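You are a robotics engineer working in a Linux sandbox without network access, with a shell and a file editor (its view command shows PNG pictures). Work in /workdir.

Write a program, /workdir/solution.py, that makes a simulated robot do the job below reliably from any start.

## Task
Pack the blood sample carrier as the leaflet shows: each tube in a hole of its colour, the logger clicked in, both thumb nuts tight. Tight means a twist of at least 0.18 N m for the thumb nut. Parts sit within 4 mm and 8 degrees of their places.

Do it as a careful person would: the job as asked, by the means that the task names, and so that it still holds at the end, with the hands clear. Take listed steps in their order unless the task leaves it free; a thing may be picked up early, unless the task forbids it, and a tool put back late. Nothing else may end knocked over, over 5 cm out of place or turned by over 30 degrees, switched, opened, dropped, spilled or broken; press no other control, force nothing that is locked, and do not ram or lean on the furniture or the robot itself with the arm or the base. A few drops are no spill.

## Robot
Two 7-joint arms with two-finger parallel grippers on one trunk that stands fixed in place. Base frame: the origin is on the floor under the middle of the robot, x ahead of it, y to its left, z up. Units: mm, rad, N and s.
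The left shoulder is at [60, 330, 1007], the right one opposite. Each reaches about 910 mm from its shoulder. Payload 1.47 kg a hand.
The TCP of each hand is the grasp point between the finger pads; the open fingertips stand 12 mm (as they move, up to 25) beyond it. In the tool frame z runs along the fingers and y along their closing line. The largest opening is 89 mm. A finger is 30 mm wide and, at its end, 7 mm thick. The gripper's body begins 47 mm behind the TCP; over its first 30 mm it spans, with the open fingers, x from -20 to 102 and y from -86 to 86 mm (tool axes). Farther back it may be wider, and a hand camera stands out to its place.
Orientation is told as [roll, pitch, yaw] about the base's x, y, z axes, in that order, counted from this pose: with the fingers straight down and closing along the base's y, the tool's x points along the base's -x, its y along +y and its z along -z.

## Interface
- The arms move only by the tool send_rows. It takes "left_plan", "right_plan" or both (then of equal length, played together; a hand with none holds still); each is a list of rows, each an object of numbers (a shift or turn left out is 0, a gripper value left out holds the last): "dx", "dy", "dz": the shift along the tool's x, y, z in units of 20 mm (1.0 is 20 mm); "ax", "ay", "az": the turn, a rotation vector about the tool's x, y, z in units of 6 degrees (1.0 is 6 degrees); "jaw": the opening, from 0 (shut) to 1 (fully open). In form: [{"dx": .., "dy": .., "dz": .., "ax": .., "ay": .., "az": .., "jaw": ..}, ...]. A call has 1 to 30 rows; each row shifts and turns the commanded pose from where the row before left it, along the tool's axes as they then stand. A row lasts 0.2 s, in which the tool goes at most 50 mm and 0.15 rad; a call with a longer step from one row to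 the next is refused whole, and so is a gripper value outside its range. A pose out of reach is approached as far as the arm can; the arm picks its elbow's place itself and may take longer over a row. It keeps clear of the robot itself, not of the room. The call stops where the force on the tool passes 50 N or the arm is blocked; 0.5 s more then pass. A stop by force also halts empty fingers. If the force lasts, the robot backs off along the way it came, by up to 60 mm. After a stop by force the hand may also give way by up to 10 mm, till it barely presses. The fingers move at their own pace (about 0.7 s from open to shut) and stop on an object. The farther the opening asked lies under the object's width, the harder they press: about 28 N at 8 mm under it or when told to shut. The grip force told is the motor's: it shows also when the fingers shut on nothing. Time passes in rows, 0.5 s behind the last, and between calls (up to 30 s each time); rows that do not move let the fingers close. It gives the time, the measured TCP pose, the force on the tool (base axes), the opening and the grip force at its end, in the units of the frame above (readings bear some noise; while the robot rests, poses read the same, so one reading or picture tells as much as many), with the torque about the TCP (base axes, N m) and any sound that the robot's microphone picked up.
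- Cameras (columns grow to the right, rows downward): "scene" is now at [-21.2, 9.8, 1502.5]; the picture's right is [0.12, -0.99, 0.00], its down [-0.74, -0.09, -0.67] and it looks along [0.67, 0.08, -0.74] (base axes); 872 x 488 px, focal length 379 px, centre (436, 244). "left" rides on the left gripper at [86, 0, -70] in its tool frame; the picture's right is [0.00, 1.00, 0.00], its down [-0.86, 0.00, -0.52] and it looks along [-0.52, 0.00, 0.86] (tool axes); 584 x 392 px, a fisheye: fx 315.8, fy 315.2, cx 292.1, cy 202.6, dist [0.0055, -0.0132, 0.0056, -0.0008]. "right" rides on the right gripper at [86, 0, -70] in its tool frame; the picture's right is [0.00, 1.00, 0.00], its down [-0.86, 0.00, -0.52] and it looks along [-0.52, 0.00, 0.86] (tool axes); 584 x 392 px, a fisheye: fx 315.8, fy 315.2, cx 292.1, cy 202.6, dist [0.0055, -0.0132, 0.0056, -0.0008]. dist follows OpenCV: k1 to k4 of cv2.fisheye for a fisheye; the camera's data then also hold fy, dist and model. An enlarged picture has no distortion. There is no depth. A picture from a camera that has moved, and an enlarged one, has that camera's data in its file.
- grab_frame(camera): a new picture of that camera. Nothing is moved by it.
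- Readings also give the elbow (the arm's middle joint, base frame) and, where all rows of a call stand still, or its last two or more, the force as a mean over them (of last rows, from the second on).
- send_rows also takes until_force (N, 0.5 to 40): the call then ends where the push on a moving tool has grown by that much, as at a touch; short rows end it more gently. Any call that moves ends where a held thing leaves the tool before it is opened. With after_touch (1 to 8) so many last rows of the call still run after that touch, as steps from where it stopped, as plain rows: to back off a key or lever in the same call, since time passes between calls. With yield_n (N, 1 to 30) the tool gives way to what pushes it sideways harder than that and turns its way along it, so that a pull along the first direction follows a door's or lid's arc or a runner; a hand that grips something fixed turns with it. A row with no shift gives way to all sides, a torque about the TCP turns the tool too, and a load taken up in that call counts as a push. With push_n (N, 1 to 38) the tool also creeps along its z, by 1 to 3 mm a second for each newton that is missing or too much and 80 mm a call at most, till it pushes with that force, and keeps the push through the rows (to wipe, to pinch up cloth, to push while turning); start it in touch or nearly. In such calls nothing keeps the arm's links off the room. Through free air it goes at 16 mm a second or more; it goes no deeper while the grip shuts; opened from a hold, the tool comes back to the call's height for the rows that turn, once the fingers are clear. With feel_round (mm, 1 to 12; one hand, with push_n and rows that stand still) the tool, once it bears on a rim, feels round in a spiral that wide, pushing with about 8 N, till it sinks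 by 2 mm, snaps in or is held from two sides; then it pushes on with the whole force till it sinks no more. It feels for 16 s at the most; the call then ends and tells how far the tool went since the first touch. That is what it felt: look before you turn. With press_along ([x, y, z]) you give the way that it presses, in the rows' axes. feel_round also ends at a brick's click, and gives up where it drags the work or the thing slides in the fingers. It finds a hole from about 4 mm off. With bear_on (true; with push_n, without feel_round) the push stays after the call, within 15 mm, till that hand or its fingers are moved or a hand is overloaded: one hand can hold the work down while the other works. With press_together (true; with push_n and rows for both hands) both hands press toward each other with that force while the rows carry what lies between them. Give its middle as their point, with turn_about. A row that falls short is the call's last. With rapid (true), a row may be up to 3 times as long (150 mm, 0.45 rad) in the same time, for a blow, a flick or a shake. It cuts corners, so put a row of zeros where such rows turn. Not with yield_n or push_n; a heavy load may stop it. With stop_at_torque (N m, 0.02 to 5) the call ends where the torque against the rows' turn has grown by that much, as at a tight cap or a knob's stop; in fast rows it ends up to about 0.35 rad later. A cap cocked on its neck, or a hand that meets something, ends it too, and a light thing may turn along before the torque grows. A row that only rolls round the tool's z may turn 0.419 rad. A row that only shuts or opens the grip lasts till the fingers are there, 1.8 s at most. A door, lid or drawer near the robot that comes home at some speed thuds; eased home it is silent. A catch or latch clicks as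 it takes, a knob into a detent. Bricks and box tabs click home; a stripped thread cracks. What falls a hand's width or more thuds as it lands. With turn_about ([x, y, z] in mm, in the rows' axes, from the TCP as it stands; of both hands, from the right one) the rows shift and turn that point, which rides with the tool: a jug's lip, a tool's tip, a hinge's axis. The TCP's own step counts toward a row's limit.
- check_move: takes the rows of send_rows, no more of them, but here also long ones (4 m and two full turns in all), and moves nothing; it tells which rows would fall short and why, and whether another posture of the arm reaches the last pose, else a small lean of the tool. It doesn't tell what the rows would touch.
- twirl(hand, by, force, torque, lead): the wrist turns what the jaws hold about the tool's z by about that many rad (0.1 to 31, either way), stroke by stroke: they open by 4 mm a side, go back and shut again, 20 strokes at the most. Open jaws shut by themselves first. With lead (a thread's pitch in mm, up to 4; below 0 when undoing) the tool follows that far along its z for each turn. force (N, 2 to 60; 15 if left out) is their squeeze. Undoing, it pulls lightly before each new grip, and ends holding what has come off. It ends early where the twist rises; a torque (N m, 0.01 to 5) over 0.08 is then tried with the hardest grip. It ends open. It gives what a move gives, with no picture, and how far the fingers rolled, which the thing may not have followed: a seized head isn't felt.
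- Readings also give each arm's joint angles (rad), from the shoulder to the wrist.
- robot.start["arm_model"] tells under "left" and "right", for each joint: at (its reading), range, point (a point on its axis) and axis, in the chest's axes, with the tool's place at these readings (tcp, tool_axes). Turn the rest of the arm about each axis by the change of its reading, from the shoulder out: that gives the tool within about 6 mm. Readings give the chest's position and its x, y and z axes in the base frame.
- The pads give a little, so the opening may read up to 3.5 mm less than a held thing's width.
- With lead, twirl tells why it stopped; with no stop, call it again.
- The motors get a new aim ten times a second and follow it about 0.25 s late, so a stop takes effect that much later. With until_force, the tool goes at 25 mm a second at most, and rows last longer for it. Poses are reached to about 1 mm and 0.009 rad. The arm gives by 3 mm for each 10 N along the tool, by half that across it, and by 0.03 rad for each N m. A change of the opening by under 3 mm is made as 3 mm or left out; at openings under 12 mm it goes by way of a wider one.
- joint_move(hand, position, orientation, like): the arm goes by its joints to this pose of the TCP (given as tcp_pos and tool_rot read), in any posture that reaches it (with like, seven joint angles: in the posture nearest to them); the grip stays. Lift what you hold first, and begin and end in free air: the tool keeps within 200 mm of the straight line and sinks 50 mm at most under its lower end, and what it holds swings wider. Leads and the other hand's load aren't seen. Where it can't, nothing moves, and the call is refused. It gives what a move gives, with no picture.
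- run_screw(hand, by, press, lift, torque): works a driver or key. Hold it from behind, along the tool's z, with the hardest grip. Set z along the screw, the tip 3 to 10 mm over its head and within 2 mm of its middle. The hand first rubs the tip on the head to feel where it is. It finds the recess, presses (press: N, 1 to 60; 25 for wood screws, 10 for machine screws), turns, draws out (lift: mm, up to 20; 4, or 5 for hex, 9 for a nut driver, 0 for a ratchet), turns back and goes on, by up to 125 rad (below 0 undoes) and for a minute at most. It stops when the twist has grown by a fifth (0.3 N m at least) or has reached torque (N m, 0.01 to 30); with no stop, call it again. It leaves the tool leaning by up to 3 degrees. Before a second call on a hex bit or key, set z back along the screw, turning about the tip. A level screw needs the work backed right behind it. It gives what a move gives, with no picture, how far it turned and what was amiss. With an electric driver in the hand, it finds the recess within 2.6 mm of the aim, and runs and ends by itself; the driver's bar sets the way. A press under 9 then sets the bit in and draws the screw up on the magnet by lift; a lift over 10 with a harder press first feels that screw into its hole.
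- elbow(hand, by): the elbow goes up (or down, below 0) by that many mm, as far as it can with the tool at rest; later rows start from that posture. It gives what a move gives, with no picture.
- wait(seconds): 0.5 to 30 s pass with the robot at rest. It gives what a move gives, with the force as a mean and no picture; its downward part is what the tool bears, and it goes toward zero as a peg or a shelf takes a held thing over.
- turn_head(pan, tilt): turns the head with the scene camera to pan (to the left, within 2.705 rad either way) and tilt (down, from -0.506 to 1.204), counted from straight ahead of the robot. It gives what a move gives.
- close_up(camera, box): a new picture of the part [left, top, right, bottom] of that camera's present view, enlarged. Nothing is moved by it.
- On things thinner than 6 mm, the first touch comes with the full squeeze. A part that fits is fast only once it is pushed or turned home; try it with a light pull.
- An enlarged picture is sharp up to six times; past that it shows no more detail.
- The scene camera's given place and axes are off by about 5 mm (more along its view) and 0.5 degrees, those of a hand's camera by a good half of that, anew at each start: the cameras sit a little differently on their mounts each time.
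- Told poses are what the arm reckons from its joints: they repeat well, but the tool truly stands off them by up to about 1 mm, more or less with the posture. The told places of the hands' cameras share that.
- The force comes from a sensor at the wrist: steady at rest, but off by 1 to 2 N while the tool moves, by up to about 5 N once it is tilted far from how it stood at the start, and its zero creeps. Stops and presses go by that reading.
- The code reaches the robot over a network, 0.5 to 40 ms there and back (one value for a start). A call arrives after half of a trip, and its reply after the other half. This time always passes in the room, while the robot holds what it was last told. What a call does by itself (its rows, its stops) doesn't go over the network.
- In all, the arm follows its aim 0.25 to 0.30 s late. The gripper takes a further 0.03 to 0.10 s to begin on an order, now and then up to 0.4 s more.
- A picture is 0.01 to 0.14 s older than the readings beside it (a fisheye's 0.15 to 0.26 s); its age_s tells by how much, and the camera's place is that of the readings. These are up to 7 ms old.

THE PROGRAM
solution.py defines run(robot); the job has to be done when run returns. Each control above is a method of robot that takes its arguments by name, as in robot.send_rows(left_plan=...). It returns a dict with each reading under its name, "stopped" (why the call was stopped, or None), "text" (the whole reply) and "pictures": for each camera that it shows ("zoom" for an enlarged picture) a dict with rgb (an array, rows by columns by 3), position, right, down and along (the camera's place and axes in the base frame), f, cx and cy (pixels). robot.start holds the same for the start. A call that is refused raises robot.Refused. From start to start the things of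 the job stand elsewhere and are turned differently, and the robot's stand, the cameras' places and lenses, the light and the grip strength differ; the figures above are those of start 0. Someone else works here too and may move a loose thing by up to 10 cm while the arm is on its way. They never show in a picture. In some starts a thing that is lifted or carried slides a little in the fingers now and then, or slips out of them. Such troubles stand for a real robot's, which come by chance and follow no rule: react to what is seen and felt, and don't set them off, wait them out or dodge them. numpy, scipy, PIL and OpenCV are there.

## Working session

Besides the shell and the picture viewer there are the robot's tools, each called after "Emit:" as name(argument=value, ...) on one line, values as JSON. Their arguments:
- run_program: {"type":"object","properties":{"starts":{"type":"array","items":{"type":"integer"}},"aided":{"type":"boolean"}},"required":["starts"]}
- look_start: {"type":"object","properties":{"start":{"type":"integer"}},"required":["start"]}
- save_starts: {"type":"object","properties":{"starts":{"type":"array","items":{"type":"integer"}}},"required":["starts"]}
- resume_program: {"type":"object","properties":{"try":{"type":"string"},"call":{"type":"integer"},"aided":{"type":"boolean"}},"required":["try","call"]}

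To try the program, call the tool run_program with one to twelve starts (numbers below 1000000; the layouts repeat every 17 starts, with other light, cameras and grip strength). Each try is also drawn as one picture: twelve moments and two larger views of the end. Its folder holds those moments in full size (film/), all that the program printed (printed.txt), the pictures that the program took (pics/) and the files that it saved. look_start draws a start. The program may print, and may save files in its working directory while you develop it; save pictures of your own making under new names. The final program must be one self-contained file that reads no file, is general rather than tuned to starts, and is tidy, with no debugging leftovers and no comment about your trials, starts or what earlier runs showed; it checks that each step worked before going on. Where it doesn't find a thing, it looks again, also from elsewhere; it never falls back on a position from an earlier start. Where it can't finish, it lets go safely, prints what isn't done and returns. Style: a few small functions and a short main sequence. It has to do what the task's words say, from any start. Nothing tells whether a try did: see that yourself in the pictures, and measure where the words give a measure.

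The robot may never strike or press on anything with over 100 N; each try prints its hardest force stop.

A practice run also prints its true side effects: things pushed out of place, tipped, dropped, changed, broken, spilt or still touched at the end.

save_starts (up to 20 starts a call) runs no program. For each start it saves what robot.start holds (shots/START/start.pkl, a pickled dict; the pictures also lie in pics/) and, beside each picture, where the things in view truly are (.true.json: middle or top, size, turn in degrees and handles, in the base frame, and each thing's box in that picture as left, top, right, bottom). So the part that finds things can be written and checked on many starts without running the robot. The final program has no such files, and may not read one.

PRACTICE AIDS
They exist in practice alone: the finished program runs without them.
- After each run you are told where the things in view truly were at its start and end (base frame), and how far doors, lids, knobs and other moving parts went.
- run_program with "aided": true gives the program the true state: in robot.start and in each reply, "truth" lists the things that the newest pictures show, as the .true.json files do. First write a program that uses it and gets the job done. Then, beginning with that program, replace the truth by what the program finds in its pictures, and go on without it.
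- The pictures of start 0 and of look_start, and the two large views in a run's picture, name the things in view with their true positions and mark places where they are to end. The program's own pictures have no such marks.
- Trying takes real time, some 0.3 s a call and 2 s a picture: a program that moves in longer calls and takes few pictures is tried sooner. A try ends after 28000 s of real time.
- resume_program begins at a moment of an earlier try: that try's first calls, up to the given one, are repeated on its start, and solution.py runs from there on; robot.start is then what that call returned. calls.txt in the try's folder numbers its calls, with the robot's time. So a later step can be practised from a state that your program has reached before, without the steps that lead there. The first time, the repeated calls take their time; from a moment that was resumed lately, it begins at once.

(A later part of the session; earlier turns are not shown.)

```bash
cd /workdir && cat src/c_job.py
```

```text
# ---------------------------------------------------------------- the bench

def leaflet_points(pictures):
    """Points all over the leaflet, which leans back from a straight foot and runs out of the pictures' top."""
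    lids, foot = [solid for p in pictures for lid in spot(p, LID) for solid in lid.solids()], []
    for picture in pictures:
        for blob in picture.blobs("white", picture.cover(lids) > 0, 3):
            if blob[:, 0, 1].min() < 3 and cv2.contourArea(blob) > 1200:
                rim = picture.ground(blob[:, 0], BENCH)
                lanes = np.round(rim[:, 1] / 12)
                foot += [rim[lanes == lane][rim[lanes == lane, 0].argmin()] for lane in np.unique(lanes)]
    if len(foot) < 12:
        return np.zeros((0, 3))
    x, y, _ = np.transpose(foot)
    lines = product(range(len(x)), np.arange(-0.6, 0.6, 0.02))
    on_line = max((abs(x - x[k] - slope * (y - y[k])) < 5 for k, slope in lines), key=np.sum)
    line, margin = np.polyfit(y[on_line], x[on_line], 1), max(LEAFLET_WIDTH - np.ptp(y[on_line]), 10)
    return np.array([(np.polyval(line, lane) + 0.2 * z, lane, BENCH + z) for z in range(0, 300, 12)
                     for lane in np.arange(y[on_line].min() - margin, y[on_line].max() + margin, 12)])


def apart(a, b):
    return norm(a[:2, 3] - b[:2, 3])


def inside(points, position):
    """How far a position lies inside the ground plan of these points."""
    return cv2.pointPolygonTest(cv2.convexHull(np.float32(points[:, :2])), position[:2].tolist(), True)


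class Bench:
    """What is known of the things on the bench, and the looking that keeps it true."""

    def __init__(self, robot):
        self.arms = [Arm(robot, "left"), Arm(robot, "right")]
        self.things, self.carrier, self.carrying = [], None, None
        self.lost = {}          # by name, where the last thing that was lost from sight had stood
        self.view = None        # a picture of the carrier, taken since the present step met trouble
        self.leaflet, self.extent = np.zeros((0, 3)), np.zeros((0, 3))

    def loose(self, kind):
        return [t for t in self.things if t.kind is kind and t.seat is None]

    def missing(self, kind):
        return STOCK[kind] - sum(t.kind.name == kind.name for t in self.things)

    def forget(self, thing):
        self.things.remove(thing)
        self.lost[thing.kind.name] = thing.pose

    def solids(self, *but):
        """The solids that hide what is behind them."""
        return [solid for t in self.things if t not in but for solid in t.solids()[t.kind is LID:]]

    def points(self, *but):
        return np.vstack([t.points() for t in self.things if t not in but] + [self.leaflet])

    def ceiling(self):
        """The height at which things are carried over all the others."""
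        return max([BENCH + POST_TOP] + [solid[:, 2].max() for solid in self.solids()]) + 10

    def rise(self, arm, height=0):
        arm.go(raised(arm.aim, max(max(self.ceiling(), height) - lowest(arm.aim, arm.read("width")), 0)))

    def park(self, arm):
        if not np.allclose(arm.aim, arm.rest, atol=5):
            self.rise(arm)
            arm.go(arm.rest)

    def travel(self, arm, *goals, **options):
        """Move one arm over the things, with the other one out of its way."""
        self.park(self.arms[arm is self.arms[0]])
        self.rise(arm)
        if abs(arm.read("joint angles")[2]) > 1.5:
            log("unfold", np.array(arm.read("joint angles")))
            arm.unfold()
        arm.go(*goals, **options)

    def is_free(self, thing):
        """Whether a thing seen could truly stand there: not in the leaflet, not in another thing."""
        centre = (thing.pose @ thing.kind.centre)[:3, 3]
        beside = self.leaflet[abs(self.leaflet[:, 1] - centre[1]) < 12]
        return beside[:, 0].min(initial=np.inf) > centre[0] and not any(
            inside(other.solids()[0], centre) > -5
            for other in self.things if other.kind is not STAND or not thing.kind.base)

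    def fallen(self, picture, kind):
        """Things of this kind that lie in the picture; a box's foot is the end nearer to where one stood."""
        if kind not in LYING or kind.name not in self.lost:
            return []
        things, stood = [t for t in spot(picture, LYING[kind], self.solids()) if t.score > 0.4], self.lost[kind.name]
        for thing in [] if kind.base else things:
            turned = thing.pose @ thing.kind.centre @ frame(yaw=np.pi) @ inv(thing.kind.centre)
            thing.pose = min(thing.pose, turned, key=lambda pose: apart(pose, stood))
        return things

    def take_stock(self, pictures):
        """Forget the things that have gone from their places, and take in those newly seen."""
        for thing in [t for t in self.things if t.seat is None and t.kind not in (STAND, CARRIER)]:
            fits = [fit([picture], thing.pose, thing.kind.outlines, others=self.solids(thing)) for picture in pictures]
            there = [support > 0.6 and apart(pose, thing.pose) < 6 for pose, support, shown, _ in fits if shown > 0.6]
            if there and not any(there):
                log("gone", thing.kind.name, thing.pose)
                self.forget(thing)
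        for kind in filter(self.missing, STOCK):
            seen = [t for picture in pictures for t in spot(picture, kind, self.solids()) + self.fallen(picture, kind)]
            for thing in sorted(seen, key=lambda t: -t.score):
                if self.missing(kind) and self.is_free(thing):
                    log("found", kind.name, thing.kind.tip, thing.score, thing.pose)
                    thing.faced = kind is NUT and kind.name not in self.lost
                    self.things.append(thing)

    def survey(self, lanes=(400, 135), x=590):
        """Look over the whole bench, each hand over its own half."""
        pictures = []
        for arm, y in product(self.arms, lanes):
            self.travel(arm, frame(x, y * arm.side, 1160) @ tool(0, 0.36), jaw=89)
            pictures.append(arm.look(FAR_VIEW))
        if not len(self.leaflet):
            self.leaflet = leaflet_points(pictures)
            for arm in self.arms:
                arm.keep_off = self.leaflet
        self.take_stock(pictures)
        for picture in pictures: log("survey", pic=picture, draw=[(t.pose, t.kind) for t in self.things])
        self.extent = np.vstack([self.extent] + [t.solids()[0] for t in self.things])
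        tubes = np.array([t.pose[:2, 3] for t in self.things if t.kind.base and t.seat is None])
        if len(tubes) == 8:
            x, y = np.linalg.svd(tubes - tubes.mean(0))[2][0]
            self.things = [t for t in self.things if t.kind is not STAND]
            self.things.append(Thing(STAND, frame(*tubes.mean(0), BENCH, np.arctan2(y, x))))

    def find(self, *kinds):
        """Looks over the bench, then from other places, till all things of these kinds are known."""
        for view in (((400, 135), 590), ((520, 280, 20), 640), ((280, 0), 500)):
            if any(map(self.missing, kinds)):
                self.survey(*view)
        found = [t for t in self.things if t.kind.name == kinds[0].name and t.seat is None]
        if not found:
            raise Trouble(f"no {kinds[0].name} found")
        return [t for t in found if t.kind.tip] or found

    def set_carrier(self, pose):
        self.carrier.pose = pose
        for thing in self.things:
            if thing.seat is not None:
                thing.pose = pose @ thing.seat

    def view_carrier(self, arm, *attitudes):
        """A picture of the carrier for each heading, lean and roll of the hand."""
        pictures = []
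        for heading, lean, roll in attitudes:
            attitude = tool(heading - 0.3 * arm.side, lean) @ frame(yaw=roll)
            self.travel(arm, arm.viewpoint(self.carrier.pose[:3, 3] + (0, 0, DECK), self.distance(), attitude), jaw=89)
            pictures.append(arm.look(FAR_VIEW))
        return pictures

    def distance(self):
        return 330 + self.ceiling() - (BENCH + POST_TOP + 10)

    def review(self):
        """Find the carrier anew; where the lid is on it, a shift beyond the lid's play is told by the lid."""
        views = self.view_carrier(self.arms[int(self.carrier.pose[1, 3] < 0)], (-0.5, 0.4, 0), (0.5, 0.4, 0))
        lid = next((t.pose for t in self.things if t.kind is LID), self.lost.get(LID.name))
        marks = [(LID, lid, [])] if lid is not None and apart(lid, self.carrier.pose) < 20 else []
        for kind, old, others in marks + [(CARRIER, self.carrier.pose, self.solids(self.carrier))]:
            fits = {view: fit([view], old, kind.outlines, ANY_LEVEL, others, search=20) for view in views}
            self.view, (pose, support, _, _) = max(fits.items(), key=lambda item: item[1][1])
            for picture in views: log("review", fits[picture][1], fits[picture][0], old, pic=picture, draw=[(fits[picture][0], kind)])
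            if support > 0.68:
                new = at_height(pose @ inv(old) @ self.carrier.pose, BENCH)
                if kind is CARRIER or max(apart(new @ frame(x), self.carrier.pose @ frame(x)) for x in POSTS) > 2.5:
                    self.set_carrier(new)
                return
        found = [t for view in views for t in spot(view, CARRIER)]
        if not found:
            raise Trouble("the carrier does not show")
        self.set_carrier(max(found, key=lambda t: t.score).pose)

    def calibrate(self, arm, first):
        """Find how the hand's camera truly sits, from several views of the carrier that both arms then agree on."""
        pictures = self.view_carrier(arm, (0, 0.5, 0), (-0.6, 0.5, -1.3), (0, 0.8, 0), (0.6, 0.5, 1.3))
        others = self.solids(self.carrier)
        pose, support, _, mount = fit(pictures, self.carrier.pose, CARRIER.outlines, WITH_CAMERA, others, search=20)
        log("calibrated", arm.name, support, mount[:3, 3], turn_of(mount), pose)
        if support < 0.6:
            raise Trouble("the carrier does not show clearly")
        if first:
            self.set_carrier(at_height(pose, BENCH))
        offset = (self.carrier.pose - pose)[:3, 3]
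        arm.mount, arm.offset, arm.aim = arm.mount @ mount, arm.offset + offset, frame(*offset) @ arm.aim

    def side_views(self, pose):
        """Slanting pictures of a thing at this pose, one by one, each with the side of it that shows."""
        views, attitudes = [], ((0, 0.9), (np.pi, -0.25))
        for arm, side, askew, (flip, lean) in product(self.arms, (1, -1), (0, 0.4, -0.4, 0.8, -0.8), attitudes):
            x, y = side * pose[:2, 1]
            view = arm.viewpoint(pose[:3, 3] + (0, 0, 70), 280, tool(np.arctan2(y, x) + askew + flip, lean))
            if clearance(view, 89, self.leaflet) > 15:
                views.append((arm.strain(view) + abs(askew), arm, view, side))
        for _, arm, view, side in sorted(views, key=lambda v: v[0])[:3]:
            self.travel(arm, view)
            yield arm.look(FAR_VIEW), side

    def way_up(self, nut):
        """Find out whether a nut still stands on its foot, or how it has turned over."""
        nut.faced = True
        for picture, _ in self.side_views(nut.pose):
            seen = [t for kind in NUT_WAYS.values() for t in spot(picture, kind, self.solids(nut))
                    if apart(t.pose, nut.pose) < 45]
            for t in seen: log("way", list(NUT_WAYS.values()).index(t.kind), t.score, t.pose, pic=picture, draw=[(t.pose, t.kind)])
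            if seen:
                best = max(seen, key=lambda t: t.score)
                nut.kind, nut.pose = best.kind if best.kind.tip else NUT, best.pose
                return

    def face(self, logger):
        """Find out on which side the logger has its display."""
        for picture, side in self.side_views(logger.pose):
            pose, support, _, _ = fit([picture], logger.pose, LOGGER.outlines, others=self.solids(logger))
            patches = (np.array(list(product(range(-7, 8), [-8 * side], zs))) for zs in (range(69, 77), range(56, 63)))
            display, body = (picture.share("orange", moved(pose, patch)) for patch in patches)
            log("face", support, display, body, pic=picture, draw=[(pose, LOGGER)])
            if support > 0.6 and body > 0.8:
                logger.pose, logger.faced = pose @ frame(yaw=np.pi * ((display < 0.5) != (side > 0))), True
                return
        self.forget(logger)
        raise Trouble("the logger's display does not show")


# ---------------------------------------------------------------- planning moves

@dataclass(eq=False)
class Move:
    cost: float
    arm: Arm
    grip: Grip
    thing: Thing
    start: np.ndarray           # the thing's poses, turned so that the grip fits them
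    goal: np.ndarray
    drop: float
    held: np.ndarray = None     # its pose in the hand


def stances(bench, kind, pose, points, ways, drops=(0,)):
    """Those of the ways (arm, grip) that work at this pose, each with its stance."""
    points, ceiling = points[norm(points[:, :2] - pose[:2, 3], axis=1) < 350], bench.ceiling()
    found = {way: stance(way[0], kind, way[1], pose, points, ceiling, drops) for way in ways}
    return {way: found[way] for way in found if found[way]}


def best_move(thing, starts, ends):
    return min((Move(way[1].cost + starts[way][0] + cost, *way, thing, starts[way][1], goal, drop)
                for way, (cost, goal, drop) in ends.items() if way in starts), key=lambda move: move.cost, default=None)


def direct(bench, thing, goal, points):
    """The best move that brings the thing to the goal in one grip, or None."""
    starts = stances(bench, thing.kind, thing.pose, points, product(bench.arms, grips(thing.kind)))
    return best_move(thing, starts, stances(bench, thing.kind, goal, points, starts, thing.kind.drops))


def free_spots(bench, thing, goal, points, tip=0.0):
    """Poses on the bench that keep the thing, tipped by this much, clear of these points; the handiest first."""
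    kind, tree, spots = thing.kind, cKDTree(points[:, :2]), []
    yaws = np.arange(0, 2 * np.pi / kind.turns, np.pi / 4)
    for x, y, yaw in product(range(520, 760, 20), range(-400, 401, 20), yaws):
        pose = frame(x, y, BENCH, yaw) @ motion([0, 0, 0, 0, -tip, 0])
        room = tree.query(moved(pose, kind.skin[::7])[:, :2])[0].min()
        if room > 18 and inside(bench.extent, (pose @ kind.centre)[:3, 3]) > 14:
            spots.append((1500 / room + apart(pose, goal) / 10 + apart(pose, thing.pose) / 20 + x / 10, pose))
    return [pose for _, pose in sorted(spots, key=lambda s: s[0])[:80]]


def detour(bench, thing, goal, later):
    """The best move to a free spot from which the goal can be reached, then among the points `later`."""
    kind, points = thing.kind, bench.points(thing)
    ways = list(product(bench.arms, grips(kind)))
    starts, ends = stances(bench, kind, thing.pose, points, ways), stances(bench, kind, goal, later, ways, kind.drops)
    options = []
    for rank, pose in enumerate(free_spots(bench, thing, goal, np.vstack([points, later]))):
< truncated lines 283-364 >
...g
    arm.jaw(move.grip.opening)
    bench.carrying, arm.load = None, np.zeros((0, 3))
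    thing.pose = bench.lost[thing.kind.name] = pose
    up = arm.aim[2, :3] * (1, 0, 1)
    arm.go(arm.aim @ frame(*25 * up / norm(up)), step=8)
    bench.rise(arm, thing.points()[:, 2].max() + 10)


def set_down(bench, move, pose):
    """Put the held thing on the bench or back in its stand."""
    arm, held = move.arm, move.held
    arm.go(*(at_height(place, bench.ceiling()) @ inv(held) for place in (arm.aim @ held, pose)))
    lower(arm, held, pose, 30 if move.thing.kind.base else 0, 0)
    release(bench, move, pose)
    bench.things.append(move.thing)


def insert(bench, move, entry):
    """Put the held thing in its seat in the carrier, which it enters `entry` mm above it."""
    arm, kind, seat = move.arm, move.thing.kind, inv(bench.carrier.pose) @ move.goal
    tops = [t.pose[2, 3] + t.kind.height for t in bench.things if t.seat is not None and kind is not NUT]
    hover = bench.ceiling() if kind is LID else max(tops + [move.goal[2, 3] + entry]) + 12
    arm.go(at_height(move.goal, bench.ceiling()) @ inv(move.held))
    nudges = 3 * [(0, 0)] + [(1, 0), (-0.5, 0.9), (-0.5, -0.9), (-1.6, 0), (0.8, 1.4), (0.8, -1.4)]
    for k, (x, y) in enumerate(nudges):
        arm.go(at_height(bench.carrier.pose @ seat, hover) @ inv(move.held), step=15)
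        held = move.held if k == 1 else measure(bench, arm, kind, move.held)
        goal = frame(x, y) @ bench.carrier.pose @ seat
        arm.go(at_height(goal, hover) @ inv(held))
        if lower(arm, held, goal, entry, move.drop, feel=kind is NUT):
            return release(bench, move, bench.carrier.pose @ seat)
    raise Trouble(f"the {kind.name} does not go in")


def sits(bench, kind, seat, entry, picture):
    """Whether the picture shows a thing in this seat; takes note of it, also where it has stuck on the rim."""
    home, others = bench.carrier.pose @ seat, bench.solids()
    level = home[2, 3] + (5 if kind is LOGGER or kind.base else 3)      # the logger stands proud till it is clicked
    pose, support, _, _ = fit([picture], home, kind.outlines, IN_SEAT, others)
    stuck, rival, _, _ = fit([picture], raised(home, entry), kind.outlines, ON_RIM, others, search=20)
    top = picture.share(kind.colour, moved(pose, disc(5.5, kind.height)))
    if kind.base:       # a tube's outline is lost against the ring of its colour, so it is told by its top alone
        support, rival = top, 0
    log("  placed", support, inv(home) @ pose, "rival", rival, inv(home) @ stuck, top, pic=picture, draw=[(pose, kind)])
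    support *= apart(pose, home) < 5 and pose[2, 3] < level and top > 0.5
    if rival > max(support + 0.15, 0.8) and stuck[2, 3] > level:
        bench.things.append(Thing(kind, stuck, faced=True))
    elif support > 0.62:
        bench.things.append(Thing(kind, home, seat=seat))
        return True
    return False


def stand_up(bench, thing):
    """Tip a fallen thing on to its foot at a free spot, or first lay it so that a hand can do that."""
    points, ways = bench.points(thing), list(product(bench.arms, grips(thing.kind)))
    goals = [(cost, goal) for pose in free_spots(bench, thing, thing.pose, points, thing.kind.tip)
             for cost, goal, _ in stances(bench, thing.kind, pose, points, ways).values()]
    if not goals:
        raise Trouble(f"no room to stand the {thing.kind.name} up")
    goal = min(goals, key=lambda option: option[0])[1]
    tipping = direct(bench, thing, goal, points)
    move = tipping or detour(bench, thing, goal, points)
    log("recover", move.goal, goal)
    pick(bench, move)
    set_down(bench, move, move.goal)
    if tipping:
        bench.forget(thing)


def ready(bench, kind):
    """The loose things of this kind, after standing up those that have fallen and can stand by themselves."""
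    for _ in range(10):
        things = bench.find(kind)
        if kind is NUT and not all(t.faced for t in things):
            bench.way_up(min(things, key=lambda t: t.faced))
        elif things[0].kind.tip and not kind.base:
            stand_up(bench, things[0])
        else:
            return things
    raise Trouble(f"the {kind.name} does not stay on its foot")


def pack(bench, kind, seat, entry):
    """Bring a loose thing of this kind to its seat, by way of a free spot if one grip cannot do it."""
    if bench.view and bench.missing(kind) and sits(bench, kind, seat, entry, bench.view):
        return
    for _ in range(5):
        things, goal = ready(bench, kind), bench.carrier.pose @ seat
        things = [thing for thing in things if apart(thing.pose, goal) < 20] or things      # one stuck on the rim first
        if things[0].kind.tip:      # a lying tube is turned up on the way
            goal = goal @ inv(LAID)
        if kind is LOGGER and not things[0].faced:
            bench.face(things[0])
        moves = [move for thing in things if (move := direct(bench, thing, goal, bench.points(thing)))]
        if moves:
            move = min(moves, key=lambda m: m.cost)
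            pick(bench, move)
            insert(bench, move, entry)
            if sits(bench, kind, seat, entry, move.arm.look(NEAR_VIEW)):
                return
            raise Trouble(f"the {kind.name} does not show in its seat")
        move = detour(bench, things[0], goal, bench.points(things[0]))
        log("detour", move.goal)
        pick(bench, move)
        set_down(bench, move, move.goal)
    raise Trouble(f"the {kind.name} stays out of reach")


def free_nuts(bench):
    """Move out those nuts that could not be taken to both posts once the lid is on."""
    closed = [Thing(LID, bench.carrier.pose @ frame(z=LEDGE)), bench.carrier] + bench.loose(STAND)
    later = np.vstack([t.points() for t in closed] + [bench.leaflet])
    for nut, x in zip(sorted(ready(bench, NUT), key=lambda t: (inv(bench.carrier.pose) @ t.pose)[0, 3]), POSTS):
        goal = bench.carrier.pose @ frame(x, 0, THREAD_TOP)
        ways = stances(bench, NUT, nut.pose, later, product(bench.arms, grips(NUT)))
        if all(grip.cost + cost > 4 for (_, grip), (cost, _, _) in ways.items()):
            move = detour(bench, nut, goal, later)
            log("detour", move.goal)
            pick(bench, move)
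            set_down(bench, move, move.goal)


# ---------------------------------------------------------------- pressing and screwing

def press_pose(bench):
    """An arm, and its pose with the shut fingers on the logger's top."""
    logger = next(t for t in bench.things if t.kind is LOGGER)
    top, points, options = moved(logger.pose, np.array([0, 0, LOGGER.height])), bench.points(logger), []
    for arm, heading, lean in product(bench.arms, np.radians(np.arange(-90, 91, 15)), np.radians(np.arange(0, 46, 5))):
        hand = frame(*top) @ tool(heading, lean) @ frame(15 * (lean > 0), 0, -fingertip(0))
        if arm.stretch(raised(hand, 45)) < FULL_STRETCH and (gap := clearance(raised(hand, -2), 0, points)) > 1.5:
            options.append((lean + 0.5 / gap + 0.1 * abs(arm.bearing(hand)[1]), arm, hand))
    if not options:
        raise Trouble("no hand can press on the logger")
    return min(options, key=lambda option: option[0])[1:]


def click_home(bench):
    """Press the logger down till it clicks."""
    arm, hand = press_pose(bench)
    bench.travel(arm, raised(hand, bench.ceiling() - lowest(hand, 0)), jaw=0)
    for force in (18, 26):
        arm.go(raised(hand, 12), step=15)
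        arm.go(raised(hand, -1.6 * force), step=2, until_force=force)
        log("pressed", (arm.pose() - hand)[:3, 3], arm.read("ft_force"), arm.reading.get("heard"), hand)
        if any("snap" in a.sounds for a in bench.arms):
            return bench.rise(arm)
    raise Trouble("the logger has not clicked")


def stroke(bench, nut):
    """The arm, the grip and the headings for the longest clockwise stroke on a nut."""
    points, options = bench.points(nut), []
    for arm, grip in product(bench.arms, grips(NUT)):
        facing, run = arm.bearing(frame(*nut.pose[:3, 3]) @ tool(0, 0))[0], []
        for heading in facing + np.linspace(1.6, -1.6, 27):
            hand = frame(*nut.pose[:3, 3], heading) @ grip.pose
            clear = clearance(raised(hand, THREAD_FOOT - nut.seat[2, 3]), grip.opening, points) > 2.5
            run = run + [heading] if clear and arm.stretch(raised(hand, 25)) < FULL_STRETCH - 5 else []
            if len(run) > 5:
                options.append((grip.cost + 25 / len(run), arm, grip, run))
    if not options:
        raise Trouble("no hand can turn the thumb nut")
    return min(options, key=lambda option: option[0])[1:]


def over_nut(bench, arm, grip, nut, heading):
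    """Look at the nut on its post and bring the open fingers round it; gives the post's axis as the arm meets it."""
    hand = frame(*nut.pose[:3, 3], heading) @ grip.pose
    bench.travel(arm, raised(hand, bench.ceiling() - nut.pose[2, 3]), jaw=grip.opening + 10)
    arm.go(raised(hand, 24), step=10)
    picture = arm.look(NEAR_VIEW)
    pose, support, _, _ = fit([picture], nut.pose, NUT.outlines, ON_POST, search=40)
    log("  nut", support, pose, nut.pose, pic=picture, draw=[(pose, NUT)])
    if support < 0.5:
        raise Trouble("the thumb nut does not show on its post")
    aim = arm.home_in(frame(*pose[:3, 3], heading) @ grip.pose, (24, 21, 18))
    if arm.go(aim, step=4, until_force=5, jaw=grip.opening):
        raise Trouble("the fingers met something at the thumb nut")
    return (aim @ inv(grip.pose))[:2, 3]


def screw_down(bench, x):
    """Run the nut down its post in light strokes, then tighten it step by step with a hard grip."""
    nut = next(t for t in bench.things if t.kind is NUT and t.seat is not None and abs(t.seat[0, 3] - x) < 1)
    arm, grip, headings = stroke(bench, nut)
    log("stroke", arm.name, np.degrees(np.arccos(-grip.pose[2, 2])), np.degrees(headings[0]), np.degrees(headings[-1]))
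    axis = over_nut(bench, arm, grip, nut, np.mean(headings))

    def level(heading):
        return max(nut.seat[2, 3] - (headings[0] - heading) * PITCH / (2 * np.pi), THREAD_FOOT)

    def felt():
        """The sideways push, and the twist about the post."""
        push, lever = arm.read("ft_force"), (arm.pose()[:3, 3] - (*axis, 0)) / 1000
        return np.array([*push[:2], (arm.read("moment") + np.cross(lever, push))[2]])

    def turn(squeeze, count, rows):
        """One stroke; the axis then gives way to the push felt. Tells the twist that the nut bore at the end."""
        back = [*np.arange(sum(arm.bearing(arm.pose())), headings[0], 0.13), headings[0]]
        arm.send([frame(*axis, BENCH + nut.seat[2, 3], heading) @ grip.pose for heading in back])
        free = felt()
        if abs(arm.jaw(grip.width - squeeze) - grip.width) > 3.5:
            raise Trouble("the thumb nut is not in the grip")
        first = felt() - free
        for k in range(1, count, rows):
            arm.send([frame(*axis, BENCH + level(heading), heading) @ grip.pose for heading in headings[k:k + rows]])
            if (felt() - free)[2] > 0.32:
                break
        nut.seat, last = at_height(nut.seat, level(sum(arm.bearing(arm.pose())))), felt()
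        bench.set_carrier(bench.carrier.pose)
        arm.jaw(grip.opening)
        last -= felt()      # the sensor's zero changes with the posture
        axis[:] += 0.1 * (first + last)[:2].clip(-8, 8)
        log("  stroke", squeeze, last[2], nut.seat[2, 3], first[:2], last[:2], axis)
        return last[2]

    twist = 0
    for _ in range(80):
        snug = twist > 0.1 and nut.seat[2, 3] < THREAD_FOOT + 1.5
        twist = turn(grip.width, 6, 1) if snug else turn(6, len(headings), len(headings))
        if snug and twist > 0.25:
            return bench.rise(arm)
    raise Trouble("the thumb nut does not come tight")


# ---------------------------------------------------------------- the job

def let_go(bench):
    """Put back what is still held, or else lower it till it stands; then open the fingers and lift them."""
    move = bench.carrying
    if move and abs(move.arm.jaw(move.grip.width - 10) - move.grip.width) < 3.5:
        try:
            set_down(bench, move, move.start)
        except Trouble:
            sink = moved(move.arm.aim, move.arm.load)[:, 2].min(initial=move.arm.aim[2, 3]) - BENCH
            with suppress(Trouble):
                move.arm.go(raised(move.arm.aim, -sink * bool(bench.carrying)), step=4, until_force=4)
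    bench.carrying = None
    for arm in bench.arms:
        arm.load = np.zeros((0, 3))
        if arm.read("grip_force") > 5:
            arm.jaw(arm.read("width") + 8)
        bench.rise(arm)


def prepare(bench):
    """Find the carrier, calibrate both hands on it, then find everything else."""
    for arm in bench.arms:
        arm.unfold()
    bench.carrier = bench.find(CARRIER)[0]
    for arm in bench.arms[::-1]:
        bench.calibrate(arm, arm is bench.arms[-1])
    bench.things, bench.leaflet = [bench.carrier], np.zeros((0, 3))
    bench.find(*STOCK)


def steps():
    """The leaflet's steps: name, action and its arguments."""
    yield "look over the bench", prepare
    yield "make the thumb nuts reachable", free_nuts
    yield "put in the rack", pack, RACK, frame(0, POCKET, FLOOR), DECK - FLOOR
    for (colour, x), y in product(HOLE_COLUMNS.items(), HOLE_ROWS):
        yield f"put in a {colour} tube", pack, TUBES[colour], frame(x, POCKET + y, FLOOR + 8), 34
    for x in PACK_SLOTS:
        yield "put in a cool pack", pack, PACK, frame(x, SLOT_ROW, FLOOR), DECK - FLOOR
    yield "put in the logger", pack, LOGGER, frame(0, SLOT_ROW, FLOOR), DECK - FLOOR
    yield "click the logger in", click_home
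    yield "put on the lid", pack, LID, frame(0, 0, LEDGE), 18
    for x in POSTS:
        yield "look where the closed carrier stands", Bench.review
        yield "put on a thumb nut", pack, NUT, frame(x, 0, THREAD_TOP), POST_TOP - THREAD_TOP
    for x in POSTS:
        yield "tighten a thumb nut", screw_down, x


def attempt(bench, name, action, *arguments):
    """Do one step; after trouble let go, look at the carrier and the bench anew, and try again."""
    bench.view = None
    for again in range(6):
        try:
            log("#####", name, dump(bench))
            if again and action is not prepare:
                bench.review()
                bench.survey()
            action(bench, *arguments)
            return True
        except (Trouble, ValueError, cv2.error) as trouble:
            print(f"Trouble ({name}): {trouble}")
            log("TROUBLE", trouble)
            with suppress(Trouble):
                let_go(bench)
    return False


def run(robot):
    bench, left = Bench(robot), list(steps())
    while left and attempt(bench, *left[0]):
        left.pop(0)
    for arm in bench.arms:
        with suppress(Trouble):
            bench.park(arm)
    print("Not done: " + "; ".join(step[0] for step in left) if left else "The carrier is packed.")
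```

```bash
cd /workdir && sed -n 280,368p src/c_job.py; cat src/z_debug.py | cut -c1-200
```

```text
    starts, ends = stances(bench, kind, thing.pose, points, ways), stances(bench, kind, goal, later, ways, kind.drops)
    options = []
    for rank, pose in enumerate(free_spots(bench, thing, goal, np.vstack([points, later]))):
        move = best_move(thing, starts, stances(bench, kind, pose, points, starts)) if len(options) < 12 else None
        if move and (onward := best_move(thing, stances(bench, kind, pose, later, ends), ends)):
            options.append((move.cost + onward.cost + rank / 10, move))
    if not options:
        raise Trouble(f"no hand can bring the {kind.name} to its place")
    return min(options, key=lambda option: option[0])[1]


# ---------------------------------------------------------------- moving things

def pick(bench, move):
    """Look at the thing from close by, grip it and lift it."""
    arm, grip, thing, kind, pose = move.arm, move.grip, move.thing, move.thing.kind, move.start
    log("==", kind.name, arm.name, move.cost, "width", grip.width, "lean", np.degrees(np.arccos(-grip.pose[2, 2])), "drop", move.drop, np.array(arm.read("joint angles")))
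    hand = pose @ grip.pose
    bench.travel(arm, raised(hand, bench.ceiling() - lowest(hand, grip.opening)), jaw=grip.opening + 10)
    for close in (False, True):
        if close and arm.go(raised(hand, min(45, arm.aim[2, 3] - hand[2, 3])), until_force=5):
            raise Trouble(f"the hand met something over the {kind.name}")
        picture = arm.look(NEAR_VIEW)
        slack = (*ON_BENCH[:5], 0.3 if kind.turns <= 2 else 1e-5)
        pose, support, _, _ = fit([picture], pose, kind.outlines, slack, bench.solids(thing), search=20)
        log("  at", kind.name, support, pose, pic=picture, draw=[(pose, kind)])
        if support < 0.4:
            bench.forget(thing)
            raise Trouble(f"the {kind.name} is not where it was")
        shift, thing.pose, hand = apart(pose @ grip.pose, hand), pose, pose @ grip.pose
        if shift > 10:
            raise Trouble(f"the {kind.name} has moved")
    move.start = pose
    arm.go(raised(hand, 40), jaw=grip.opening)
    if arm.go(arm.home_in(hand, (36, 33)), step=5, until_force=5):
        raise Trouble(f"the fingers met something at the {kind.name}")
    held = inv(arm.pose()) @ pose
    width = arm.jaw(grip.width - 10)
    log("  gripped", width, arm.read("grip_force"), held @ grip.pose)
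    bench.forget(thing)
    if abs(width - grip.width) > 3.5:
        arm.jaw(grip.opening)
        raise Trouble(f"the {kind.name} is not in the grip")
    move.held = frame(y=-(held @ grip.pose)[1, 3]) @ held
    bench.carrying, arm.load = move, moved(held, kind.skin[::7])
    arm.go(raised(hand, 45), step=10)
    arm.go(at_height(pose, bench.ceiling() + 10 * kind.tip) @ grip.pose)


def measure(bench, arm, kind, held):
    """From one picture: the carrier's pose, and the pose of the held thing in the hand."""
    picture, hand = arm.look(NEAR_VIEW), arm.pose()
    pose, support, _, _ = fit([picture], hand @ held, kind.outlines, IN_HAND, pivot=hand, search=20)
    hiding = bench.solids(bench.carrier) + Thing(kind, pose).solids()[kind is LID:]
    carrier, match, _, _ = fit([picture], bench.carrier.pose, CARRIER.outlines, IN_PLACE, hiding)
    log("  held", support, inv(hand) @ pose @ inv(held), "carrier", match, carrier,
        pic=picture, draw=[(pose, kind), (carrier, CARRIER)])
    if match < (0.2 if kind is NUT else 0.45):
        raise Trouble("the carrier is not where it was")
    if match > 0.85 and kind not in (LID, NUT):
        bench.set_carrier(at_height(carrier, BENCH))
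    return inv(hand) @ pose if support > 0.5 else held


def lower(arm, held, goal, entry, drop, feel=False):
    """Lower the held thing to its goal, gently where it enters its hole; tells whether it got there."""
    def gap():
        log("    gap", (arm.pose() @ held)[:3, 3] - goal[:3, 3], turn_of(arm.pose() @ held @ inv(goal)), arm.read("ft_force"))
        return (arm.pose() @ held)[2, 3] - goal[2, 3]

    if arm.go(raised(goal, entry + 10) @ inv(held), step=5, until_force=5):
        return False
    aim = arm.home_in(goal @ inv(held), (entry + 7, entry + 4, entry + 2), held)
    arm.go(raised(aim, entry - 4), step=1.5, until_force=4)
    caught = gap() > entry - 2.5        # on the rim, a thing may tip in the fingers: then it must go all the way
    if entry:
        arm.go(raised(aim, drop or -2), step=1 if caught else 3, until_force=10 if feel else 6)
    if feel and gap() > entry - 3.5:
        arm.go(pause=3, push_n=6, feel_round=3, press_along=(-arm.aim[2, :3]).tolist())
    return gap() < (2.2 if feel else drop + 4 if caught else entry - 4.5)


def release(bench, move, pose):
    """Open the fingers and draw them up along the thing's sides."""
    arm, thing = move.arm, move.thing
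    arm.jaw(move.grip.opening)
    bench.carrying, arm.load = None, np.zeros((0, 3))
    thing.pose = bench.lost[thing.kind.name] = pose
    up = arm.aim[2, :3] * (1, 0, 1)


# ---- development only
_N = [0]
def _fmt(a):
    if isinstance(a, np.ndarray) and a.shape == (4, 4):
        r = np.degrees(turn_of(a))
        return "<%.1f %.1f %.1f|%.1f %.1f %.1f>" % (*a[:3, 3], *r)
    if isinstance(a, np.ndarray): return "[" + " ".join(("%.3f" if abs(a).max() < .03 else "%.1f") % v for v in a) + "]"
    if isinstance(a, (float, np.floating)): return "%.2f" % a
    return str(a)
_LOG = open("log.txt", "w")
def log(*args, pic=None, draw=()):
    tag = ""
    if pic is not None:
        _N[0] += 1; tag = "#%d" % _N[0]
        im = np.ascontiguousarray(np.clip(pic.rgb[..., ::-1], 0, 255).astype(np.uint8))
        for pose, kind in draw:
            for V, c in kind.outlines:
                cv2.polylines(im, [np.round(pic.hull(moved(pose, V)) * 16).astype(np.int32)], True, (0, 255, 255), 1, cv2.LINE_AA, 4)
        cv2.imwrite("o%03d.jpg" % _N[0], im)
        pickle.dump(dict(camera=pic.camera, focal=pic.focal, centre=pic.centre, draw=[(p, k.name) for p, k in draw], **pic.debug), open("o%03d.pkl" % _N[0], "wb"))
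    print(*map(_fmt, args), tag, file=_LOG, flush=True)
_look = Arm.look
def _look2(self, box):
    p = _look(self, box); p.debug = dict(hand=self.pose(), width=self.read("width"), balance=self.balance, jpg=cv2.imencode(".png", np.clip(p.rgb[..., ::-1], 0, 255).astype(np.uint8))[1]); return p
Arm.look = _look2
_send = Arm.send
_SEEN = set()
def _send2(self, poses, jaw=None, **guards):
    try: return _send(self, poses, jaw, **guards)
    finally:
        o = self.reading
        ex = [l for l in o["text"].split("\n") if l.split(":")[0] not in self.robot.start and not any(k in l for k in ("mean force", "joints allow", "stops so far", "as much as was asked"))]
        if ex: log("   >>", o["t"], ex)
Arm.send = _send2

import pickle, time
class _Counting:
    def __init__(self, robot): self._r, self.calls, self.start, self.Refused = robot, 0, robot.start, robot.Refused
    def __getstate__(self): return {}
    def __getattr__(self, name):
        if name.startswith("_"): raise AttributeError(name)
        def call(**kw):
            self.calls += 1
            return getattr(self._r, name)(**kw)
        return call
_run = run
def run(robot):
    t0 = time.time()
    _run(_Counting(robot))
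    log("real", time.time() - t0, "cpu", time.process_time())

def dump(bench):
    n = bench.arms[0].robot.calls
    pickle.dump(dict(things=[(t.kind.name + '!' * bool(t.kind.tip), t.pose, t.seat, t.faced) for t in bench.things], lost=bench.lost, leaflet=bench.leaflet, extent=bench.extent,
                     arms=[(a.mount, a.offset, a.balance, a.aim, a.sounds) for a in bench.arms]), open("state%d.pkl" % n, "wb"))
    return n
def restore(robot, blob, calls):
    import base64
    d = pickle.loads(base64.b64decode(blob)); bench = Bench(robot); robot.calls = calls
    kinds = {k.name + '!' * bool(k.tip): k for k in [*STOCK, STAND, *LYING.values()]}; bench.lost = d.get('lost', {})
    bench.things = [Thing(kinds[k], p, seat=s, faced=f) for k, p, s, f in d["things"]]
    bench.carrier = [t for t in bench.things if t.kind is CARRIER][0]; bench.leaflet, bench.extent = d["leaflet"], d["extent"]
    for a, v in zip(bench.arms, d["arms"]): a.mount, a.offset, a.balance, a.aim, a.sounds = v; a.keep_off = bench.leaflet
    return bench
_Picture = Picture.__init__
TRUTH = {}
_call = _Counting.__getattr__
def _call2(self, name):
    f = _call(self, name)
    def call(**kw):
        r = f(**kw)
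        if r.get("truth"): TRUTH["now"] = r["truth"]
        return r
    return call
_Counting.__getattr__ = _call2
_measure = measure
def measure(bench, arm, kind, held):
    new = _measure(bench, arm, kind, held)
    if TRUTH:
        t = TRUTH["now"]; t = t if isinstance(t, list) else [x for v in t.values() for x in v]
        mid = lambda h: moved(arm.pose() @ h, np.array([0, 0, kind.height / 2]))
        best = min(t, key=lambda x: norm(np.array(x["centre"]) - mid(new)))
        log("   TRUE", {k: v for k, v in best.items() if k != "box"}, "before", mid(held), "after", mid(new), "offset", arm.offset)
    return new
```

```bash
cd /workdir && ls runs/075_start222 | head -50; ls runs/075_start222 | wc -l; grep -n "#####\|TROUBLE\|found\|gone\|recover\|detour" runs/075_start222/log.txt | cut -c1-220 | tail -70
```

```text
calls.txt
film
film.png
log.txt
o001.jpg
o001.pkl
o002.jpg
o002.pkl
o003.jpg
o003.pkl
o004.jpg
o004.pkl
o005.jpg
o005.pkl
o006.jpg
o006.pkl
o007.jpg
o007.pkl
o008.jpg
o008.pkl
o009.jpg
o009.pkl
o010.jpg
o010.pkl
o011.jpg
o011.pkl
o012.jpg
o012.pkl
o013.jpg
o013.pkl
o014.jpg
o014.pkl
o015.jpg
o015.pkl
o016.jpg
o016.pkl
o017.jpg
o017.pkl
o018.jpg
o018.pkl
o019.jpg
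o019.pkl
o020.jpg
o020.pkl
o021.jpg
o021.pkl
o022.jpg
o022.pkl
o023.jpg
o023.pkl
202
1:##### look over the bench 0 
2:found carrier 0 0.90 <697.7 -87.0 740.0|-0.0 -0.0 -94.7> 
3:found rack 0 0.94 <598.5 181.4 740.0|-0.0 -0.0 -77.6> 
4:found lid 0 0.75 <686.6 -398.6 740.0|0.0 0.0 109.4> 
5:found logger 0 0.93 <613.3 60.2 740.0|0.0 -0.0 101.7> 
6:found cool pack 0 0.95 <557.1 -195.7 740.0|0.0 0.0 132.1> 
7:found cool pack 0 0.93 <551.0 -359.2 740.0|0.0 0.0 106.8> 
8:found thumb nut 0 0.95 <796.3 112.4 740.0|0.0 -0.0 -0.0> 
9:found thumb nut 0 0.92 <579.9 3.6 740.0|-0.0 -0.0 -0.4> 
10:found purple tube 0 0.90 <723.1 83.5 746.0|-0.0 -0.0 -3.4> 
11:found purple tube 0 0.89 <685.5 123.1 746.0|-0.0 -0.0 -1.5> 
12:found red tube 0 0.92 <685.5 205.0 746.0|0.0 0.0 0.2> 
13:found red tube 0 0.90 <723.0 165.5 746.0|0.0 -0.0 0.2> 
14:found yellow tube 0 0.95 <680.3 81.6 746.0|-0.0 0.0 -1.6> 
15:found yellow tube 0 0.93 <723.0 205.0 746.0|0.0 -0.0 0.4> 
16:found green tube 0 0.96 <685.4 165.5 746.0|-0.0 0.0 -0.5> 
17:found green tube 0 0.91 <723.4 123.1 746.0|-0.0 -0.0 1.5> 
24:found rack 0 0.93 <597.0 178.4 740.0|0.0 -0.0 -77.1> 
25:found lid 0 0.76 <691.2 -400.4 740.0|0.0 -0.0 109.2> 
26:found logger 0 0.93 <618.5 58.5 740.0|-0.0 0.0 101.9> 
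27:found cool pack 0 0.96 <560.7 -197.1 740.0|0.0 0.0 131.7> 
28:found cool pack 0 0.93 <554.1 -360.7 740.0|0.0 0.0 106.7> 
29:found thumb nut 0 0.97 <797.7 110.3 740.0|-0.0 0.0 -1.4> 
30:found thumb nut 0 0.90 <584.4 2.8 740.0|-0.0 -0.0 -1.2> 
31:found purple tube 0 0.92 <723.2 80.6 746.0|-0.0 0.0 0.8> 
32:found purple tube 0 0.88 <685.4 120.4 746.0|-0.0 -0.0 2.3> 
33:found red tube 0 0.91 <684.6 200.9 746.0|0.0 -0.0 0.9> 
34:found red tube 0 0.88 <725.6 160.1 746.0|0.0 -0.0 -0.7> 
35:found yellow tube 0 0.95 <685.2 80.7 746.0|-0.0 -0.0 -1.0> 
36:found yellow tube 0 0.90 <725.3 200.2 746.0|0.0 -0.0 0.5> 
37:found green tube 0 0.94 <687.5 159.7 746.0|0.0 0.0 0.6> 
38:found green tube 0 0.92 <723.7 120.7 746.0|-0.0 -0.0 -1.8> 
43:##### make the thumb nuts reachable 75 
44:##### put in the rack 75 
53:##### put in a purple tube 105 
62:##### put in a purple tube 137 
71:##### put in a red tube 167 
80:##### put in a red tube 197 
89:##### put in a yellow tube 227 
98:##### put in a yellow tube 259 
107:##### put in a green tube 291 
116:##### put in a green tube 323 
125:##### put in a cool pack 353 
134:##### put in a cool pack 383 
140:TROUBLE stopped in row 5 (right hand): the held thing left the tool; the commanded pose is now the measured one 
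141:##### put in a cool pack 399 
144:found cool pack 0 0.47 <531.9 -305.9 740.0|0.0 0.0 113.5> 
152:TROUBLE the cool pack is not where it was 
153:##### put in a cool pack 435 
156:found cool pack 0 0.44 <532.0 -305.2 740.0|0.0 0.0 113.4> 
165:TROUBLE the cool pack is not in the grip 
166:##### put in a cool pack 478 
169:found cool pack 0 0.44 <537.5 -309.9 740.0|0.0 0.0 112.6> 
177:TROUBLE the cool pack is not where it was 
178:##### put in a cool pack 515 
181:found cool pack 0 0.46 <537.5 -309.7 740.0|0.0 0.0 112.9> 
189:TROUBLE the cool pack is not where it was 
190:##### put in a cool pack 552 
193:found cool pack 0 0.45 <537.6 -309.9 740.0|0.0 0.0 112.8> 
202:TROUBLE the cool pack is not in the grip 
```

```bash
cd /workdir && sed -n 134,205p runs/075_start222/log.txt | cut -c1-220
```

```text
##### put in a cool pack 383 
== cool pack right 1.45 width 64 lean 10.00 drop 0 [0.2 0.9 0.4 1.1 -0.6 1.0 0.8] 
  at cool pack 1.00 <554.5 -360.7 740.0|-0.0 0.0 -73.4> #49
  at cool pack 0.98 <554.7 -360.7 740.0|-0.0 0.0 -73.7> #50
  gripped 64.00 24.70 <-0.2 0.5 -0.0|0.1 -0.1 0.2> 
   >> 489.10 ['stopped in row 5 (right hand): the held thing left the tool; the commanded pose is now the measured one'] 
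TROUBLE stopped in row 5 (right hand): the held thing left the tool; the commanded pose is now the measured one 
##### put in a cool pack 399 
review 0.98 <702.0 -88.3 740.1|0.0 -0.0 -94.9> <701.9 -88.3 740.0|0.0 -0.0 -95.0> #51
review 0.98 <702.5 -88.6 739.8|0.0 -0.0 -94.9> <701.9 -88.3 740.0|0.0 -0.0 -95.0> #52
found cool pack 0 0.47 <531.9 -305.9 740.0|0.0 0.0 113.5> 
survey #53
survey #54
survey #55
survey #56
== cool pack right 1.47 width 64 lean 10.00 drop 0 [-1.5 -0.5 1.5 1.5 0.4 1.3 0.1] 
unfold [-1.5 -0.5 1.5 1.5 0.4 1.3 0.1] 
  at cool pack 0.40 <535.9 -300.7 740.0|-0.0 0.0 -68.1> #57
TROUBLE the cool pack is not where it was 
##### put in a cool pack 435 
review 0.97 <702.1 -88.4 740.0|0.0 -0.0 -94.9> <702.5 -88.6 740.0|0.0 -0.0 -94.9> #58
review 0.98 <702.2 -88.6 739.9|0.0 -0.0 -94.9> <702.5 -88.6 740.0|0.0 -0.0 -94.9> #59
found cool pack 0 0.44 <532.0 -305.2 740.0|0.0 0.0 113.4> 
survey #60
survey #61
survey #62
survey #63
== cool pack right 1.47 width 64 lean 10.00 drop 0 [-0.1 0.1 0.5 1.5 -0.2 1.2 0.5] 
  at cool pack 0.41 <536.0 -300.8 740.0|-0.0 0.0 -68.1> #64
  at cool pack 0.41 <538.4 -300.2 740.0|-0.0 0.0 -68.1> #65
  gripped 54.70 5.50 <-0.5 -0.4 2.0|0.2 0.1 -0.1> 
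TROUBLE the cool pack is not in the grip 
##### put in a cool pack 478 
review 0.98 <702.3 -88.2 740.1|0.0 -0.0 -94.9> <702.2 -88.6 740.0|0.0 -0.0 -94.9> #66
review 0.97 <702.3 -88.8 740.1|0.0 -0.0 -94.9> <702.2 -88.6 740.0|0.0 -0.0 -94.9> #67
found cool pack 0 0.44 <537.5 -309.9 740.0|0.0 0.0 112.6> 
survey #68
survey #69
survey #70
survey #71
== cool pack right 1.47 width 64 lean 10.00 drop 0 [-0.2 0.1 0.6 1.5 -0.2 1.2 0.5] 
  at cool pack 0.42 <541.9 -305.8 740.0|-0.0 0.0 -68.3> #72
  at cool pack 0.40 <544.1 -305.4 740.0|-0.0 0.0 -68.2> #73
TROUBLE the cool pack is not where it was 
##### put in a cool pack 515 
review 0.98 <702.0 -88.1 740.0|0.0 -0.0 -94.9> <702.3 -88.2 740.0|0.0 -0.0 -94.9> #74
review 0.98 <702.3 -88.8 740.1|0.0 -0.0 -94.9> <702.3 -88.2 740.0|0.0 -0.0 -94.9> #75
found cool pack 0 0.46 <537.5 -309.7 740.0|0.0 0.0 112.9> 
survey #76
survey #77
survey #78
survey #79
== cool pack right 1.46 width 64 lean 10.00 drop 0 [-0.3 0.1 0.7 1.5 -0.2 1.2 0.5] 
  at cool pack 0.42 <541.9 -305.6 740.0|-0.0 0.0 -68.4> #80
  at cool pack 0.40 <543.7 -305.3 740.0|-0.0 0.0 -68.3> #81
TROUBLE the cool pack is not where it was 
##### put in a cool pack 552 
review 0.97 <702.0 -88.4 739.9|0.0 -0.0 -94.9> <702.0 -88.1 740.0|0.0 -0.0 -94.9> #82
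review 0.98 <702.5 -88.6 739.9|0.0 -0.0 -94.9> <702.0 -88.1 740.0|0.0 -0.0 -94.9> #83
found cool pack 0 0.45 <537.6 -309.9 740.0|0.0 0.0 112.8> 
survey #84
survey #85
survey #86
survey #87
== cool pack right 1.48 width 64 lean 10.00 drop 0 [-0.4 0.1 0.8 1.5 -0.2 1.2 0.5] 
  at cool pack 0.43 <541.8 -305.7 740.0|-0.0 0.0 -68.4> #88
  at cool pack 0.41 <543.8 -305.6 740.0|-0.0 0.0 -68.3> #89
  gripped 53.60 2.60 <-1.5 -0.8 1.9|0.4 -0.1 0.1> 
TROUBLE the cool pack is not in the grip 
real 457.01 cpu 15.25 
```

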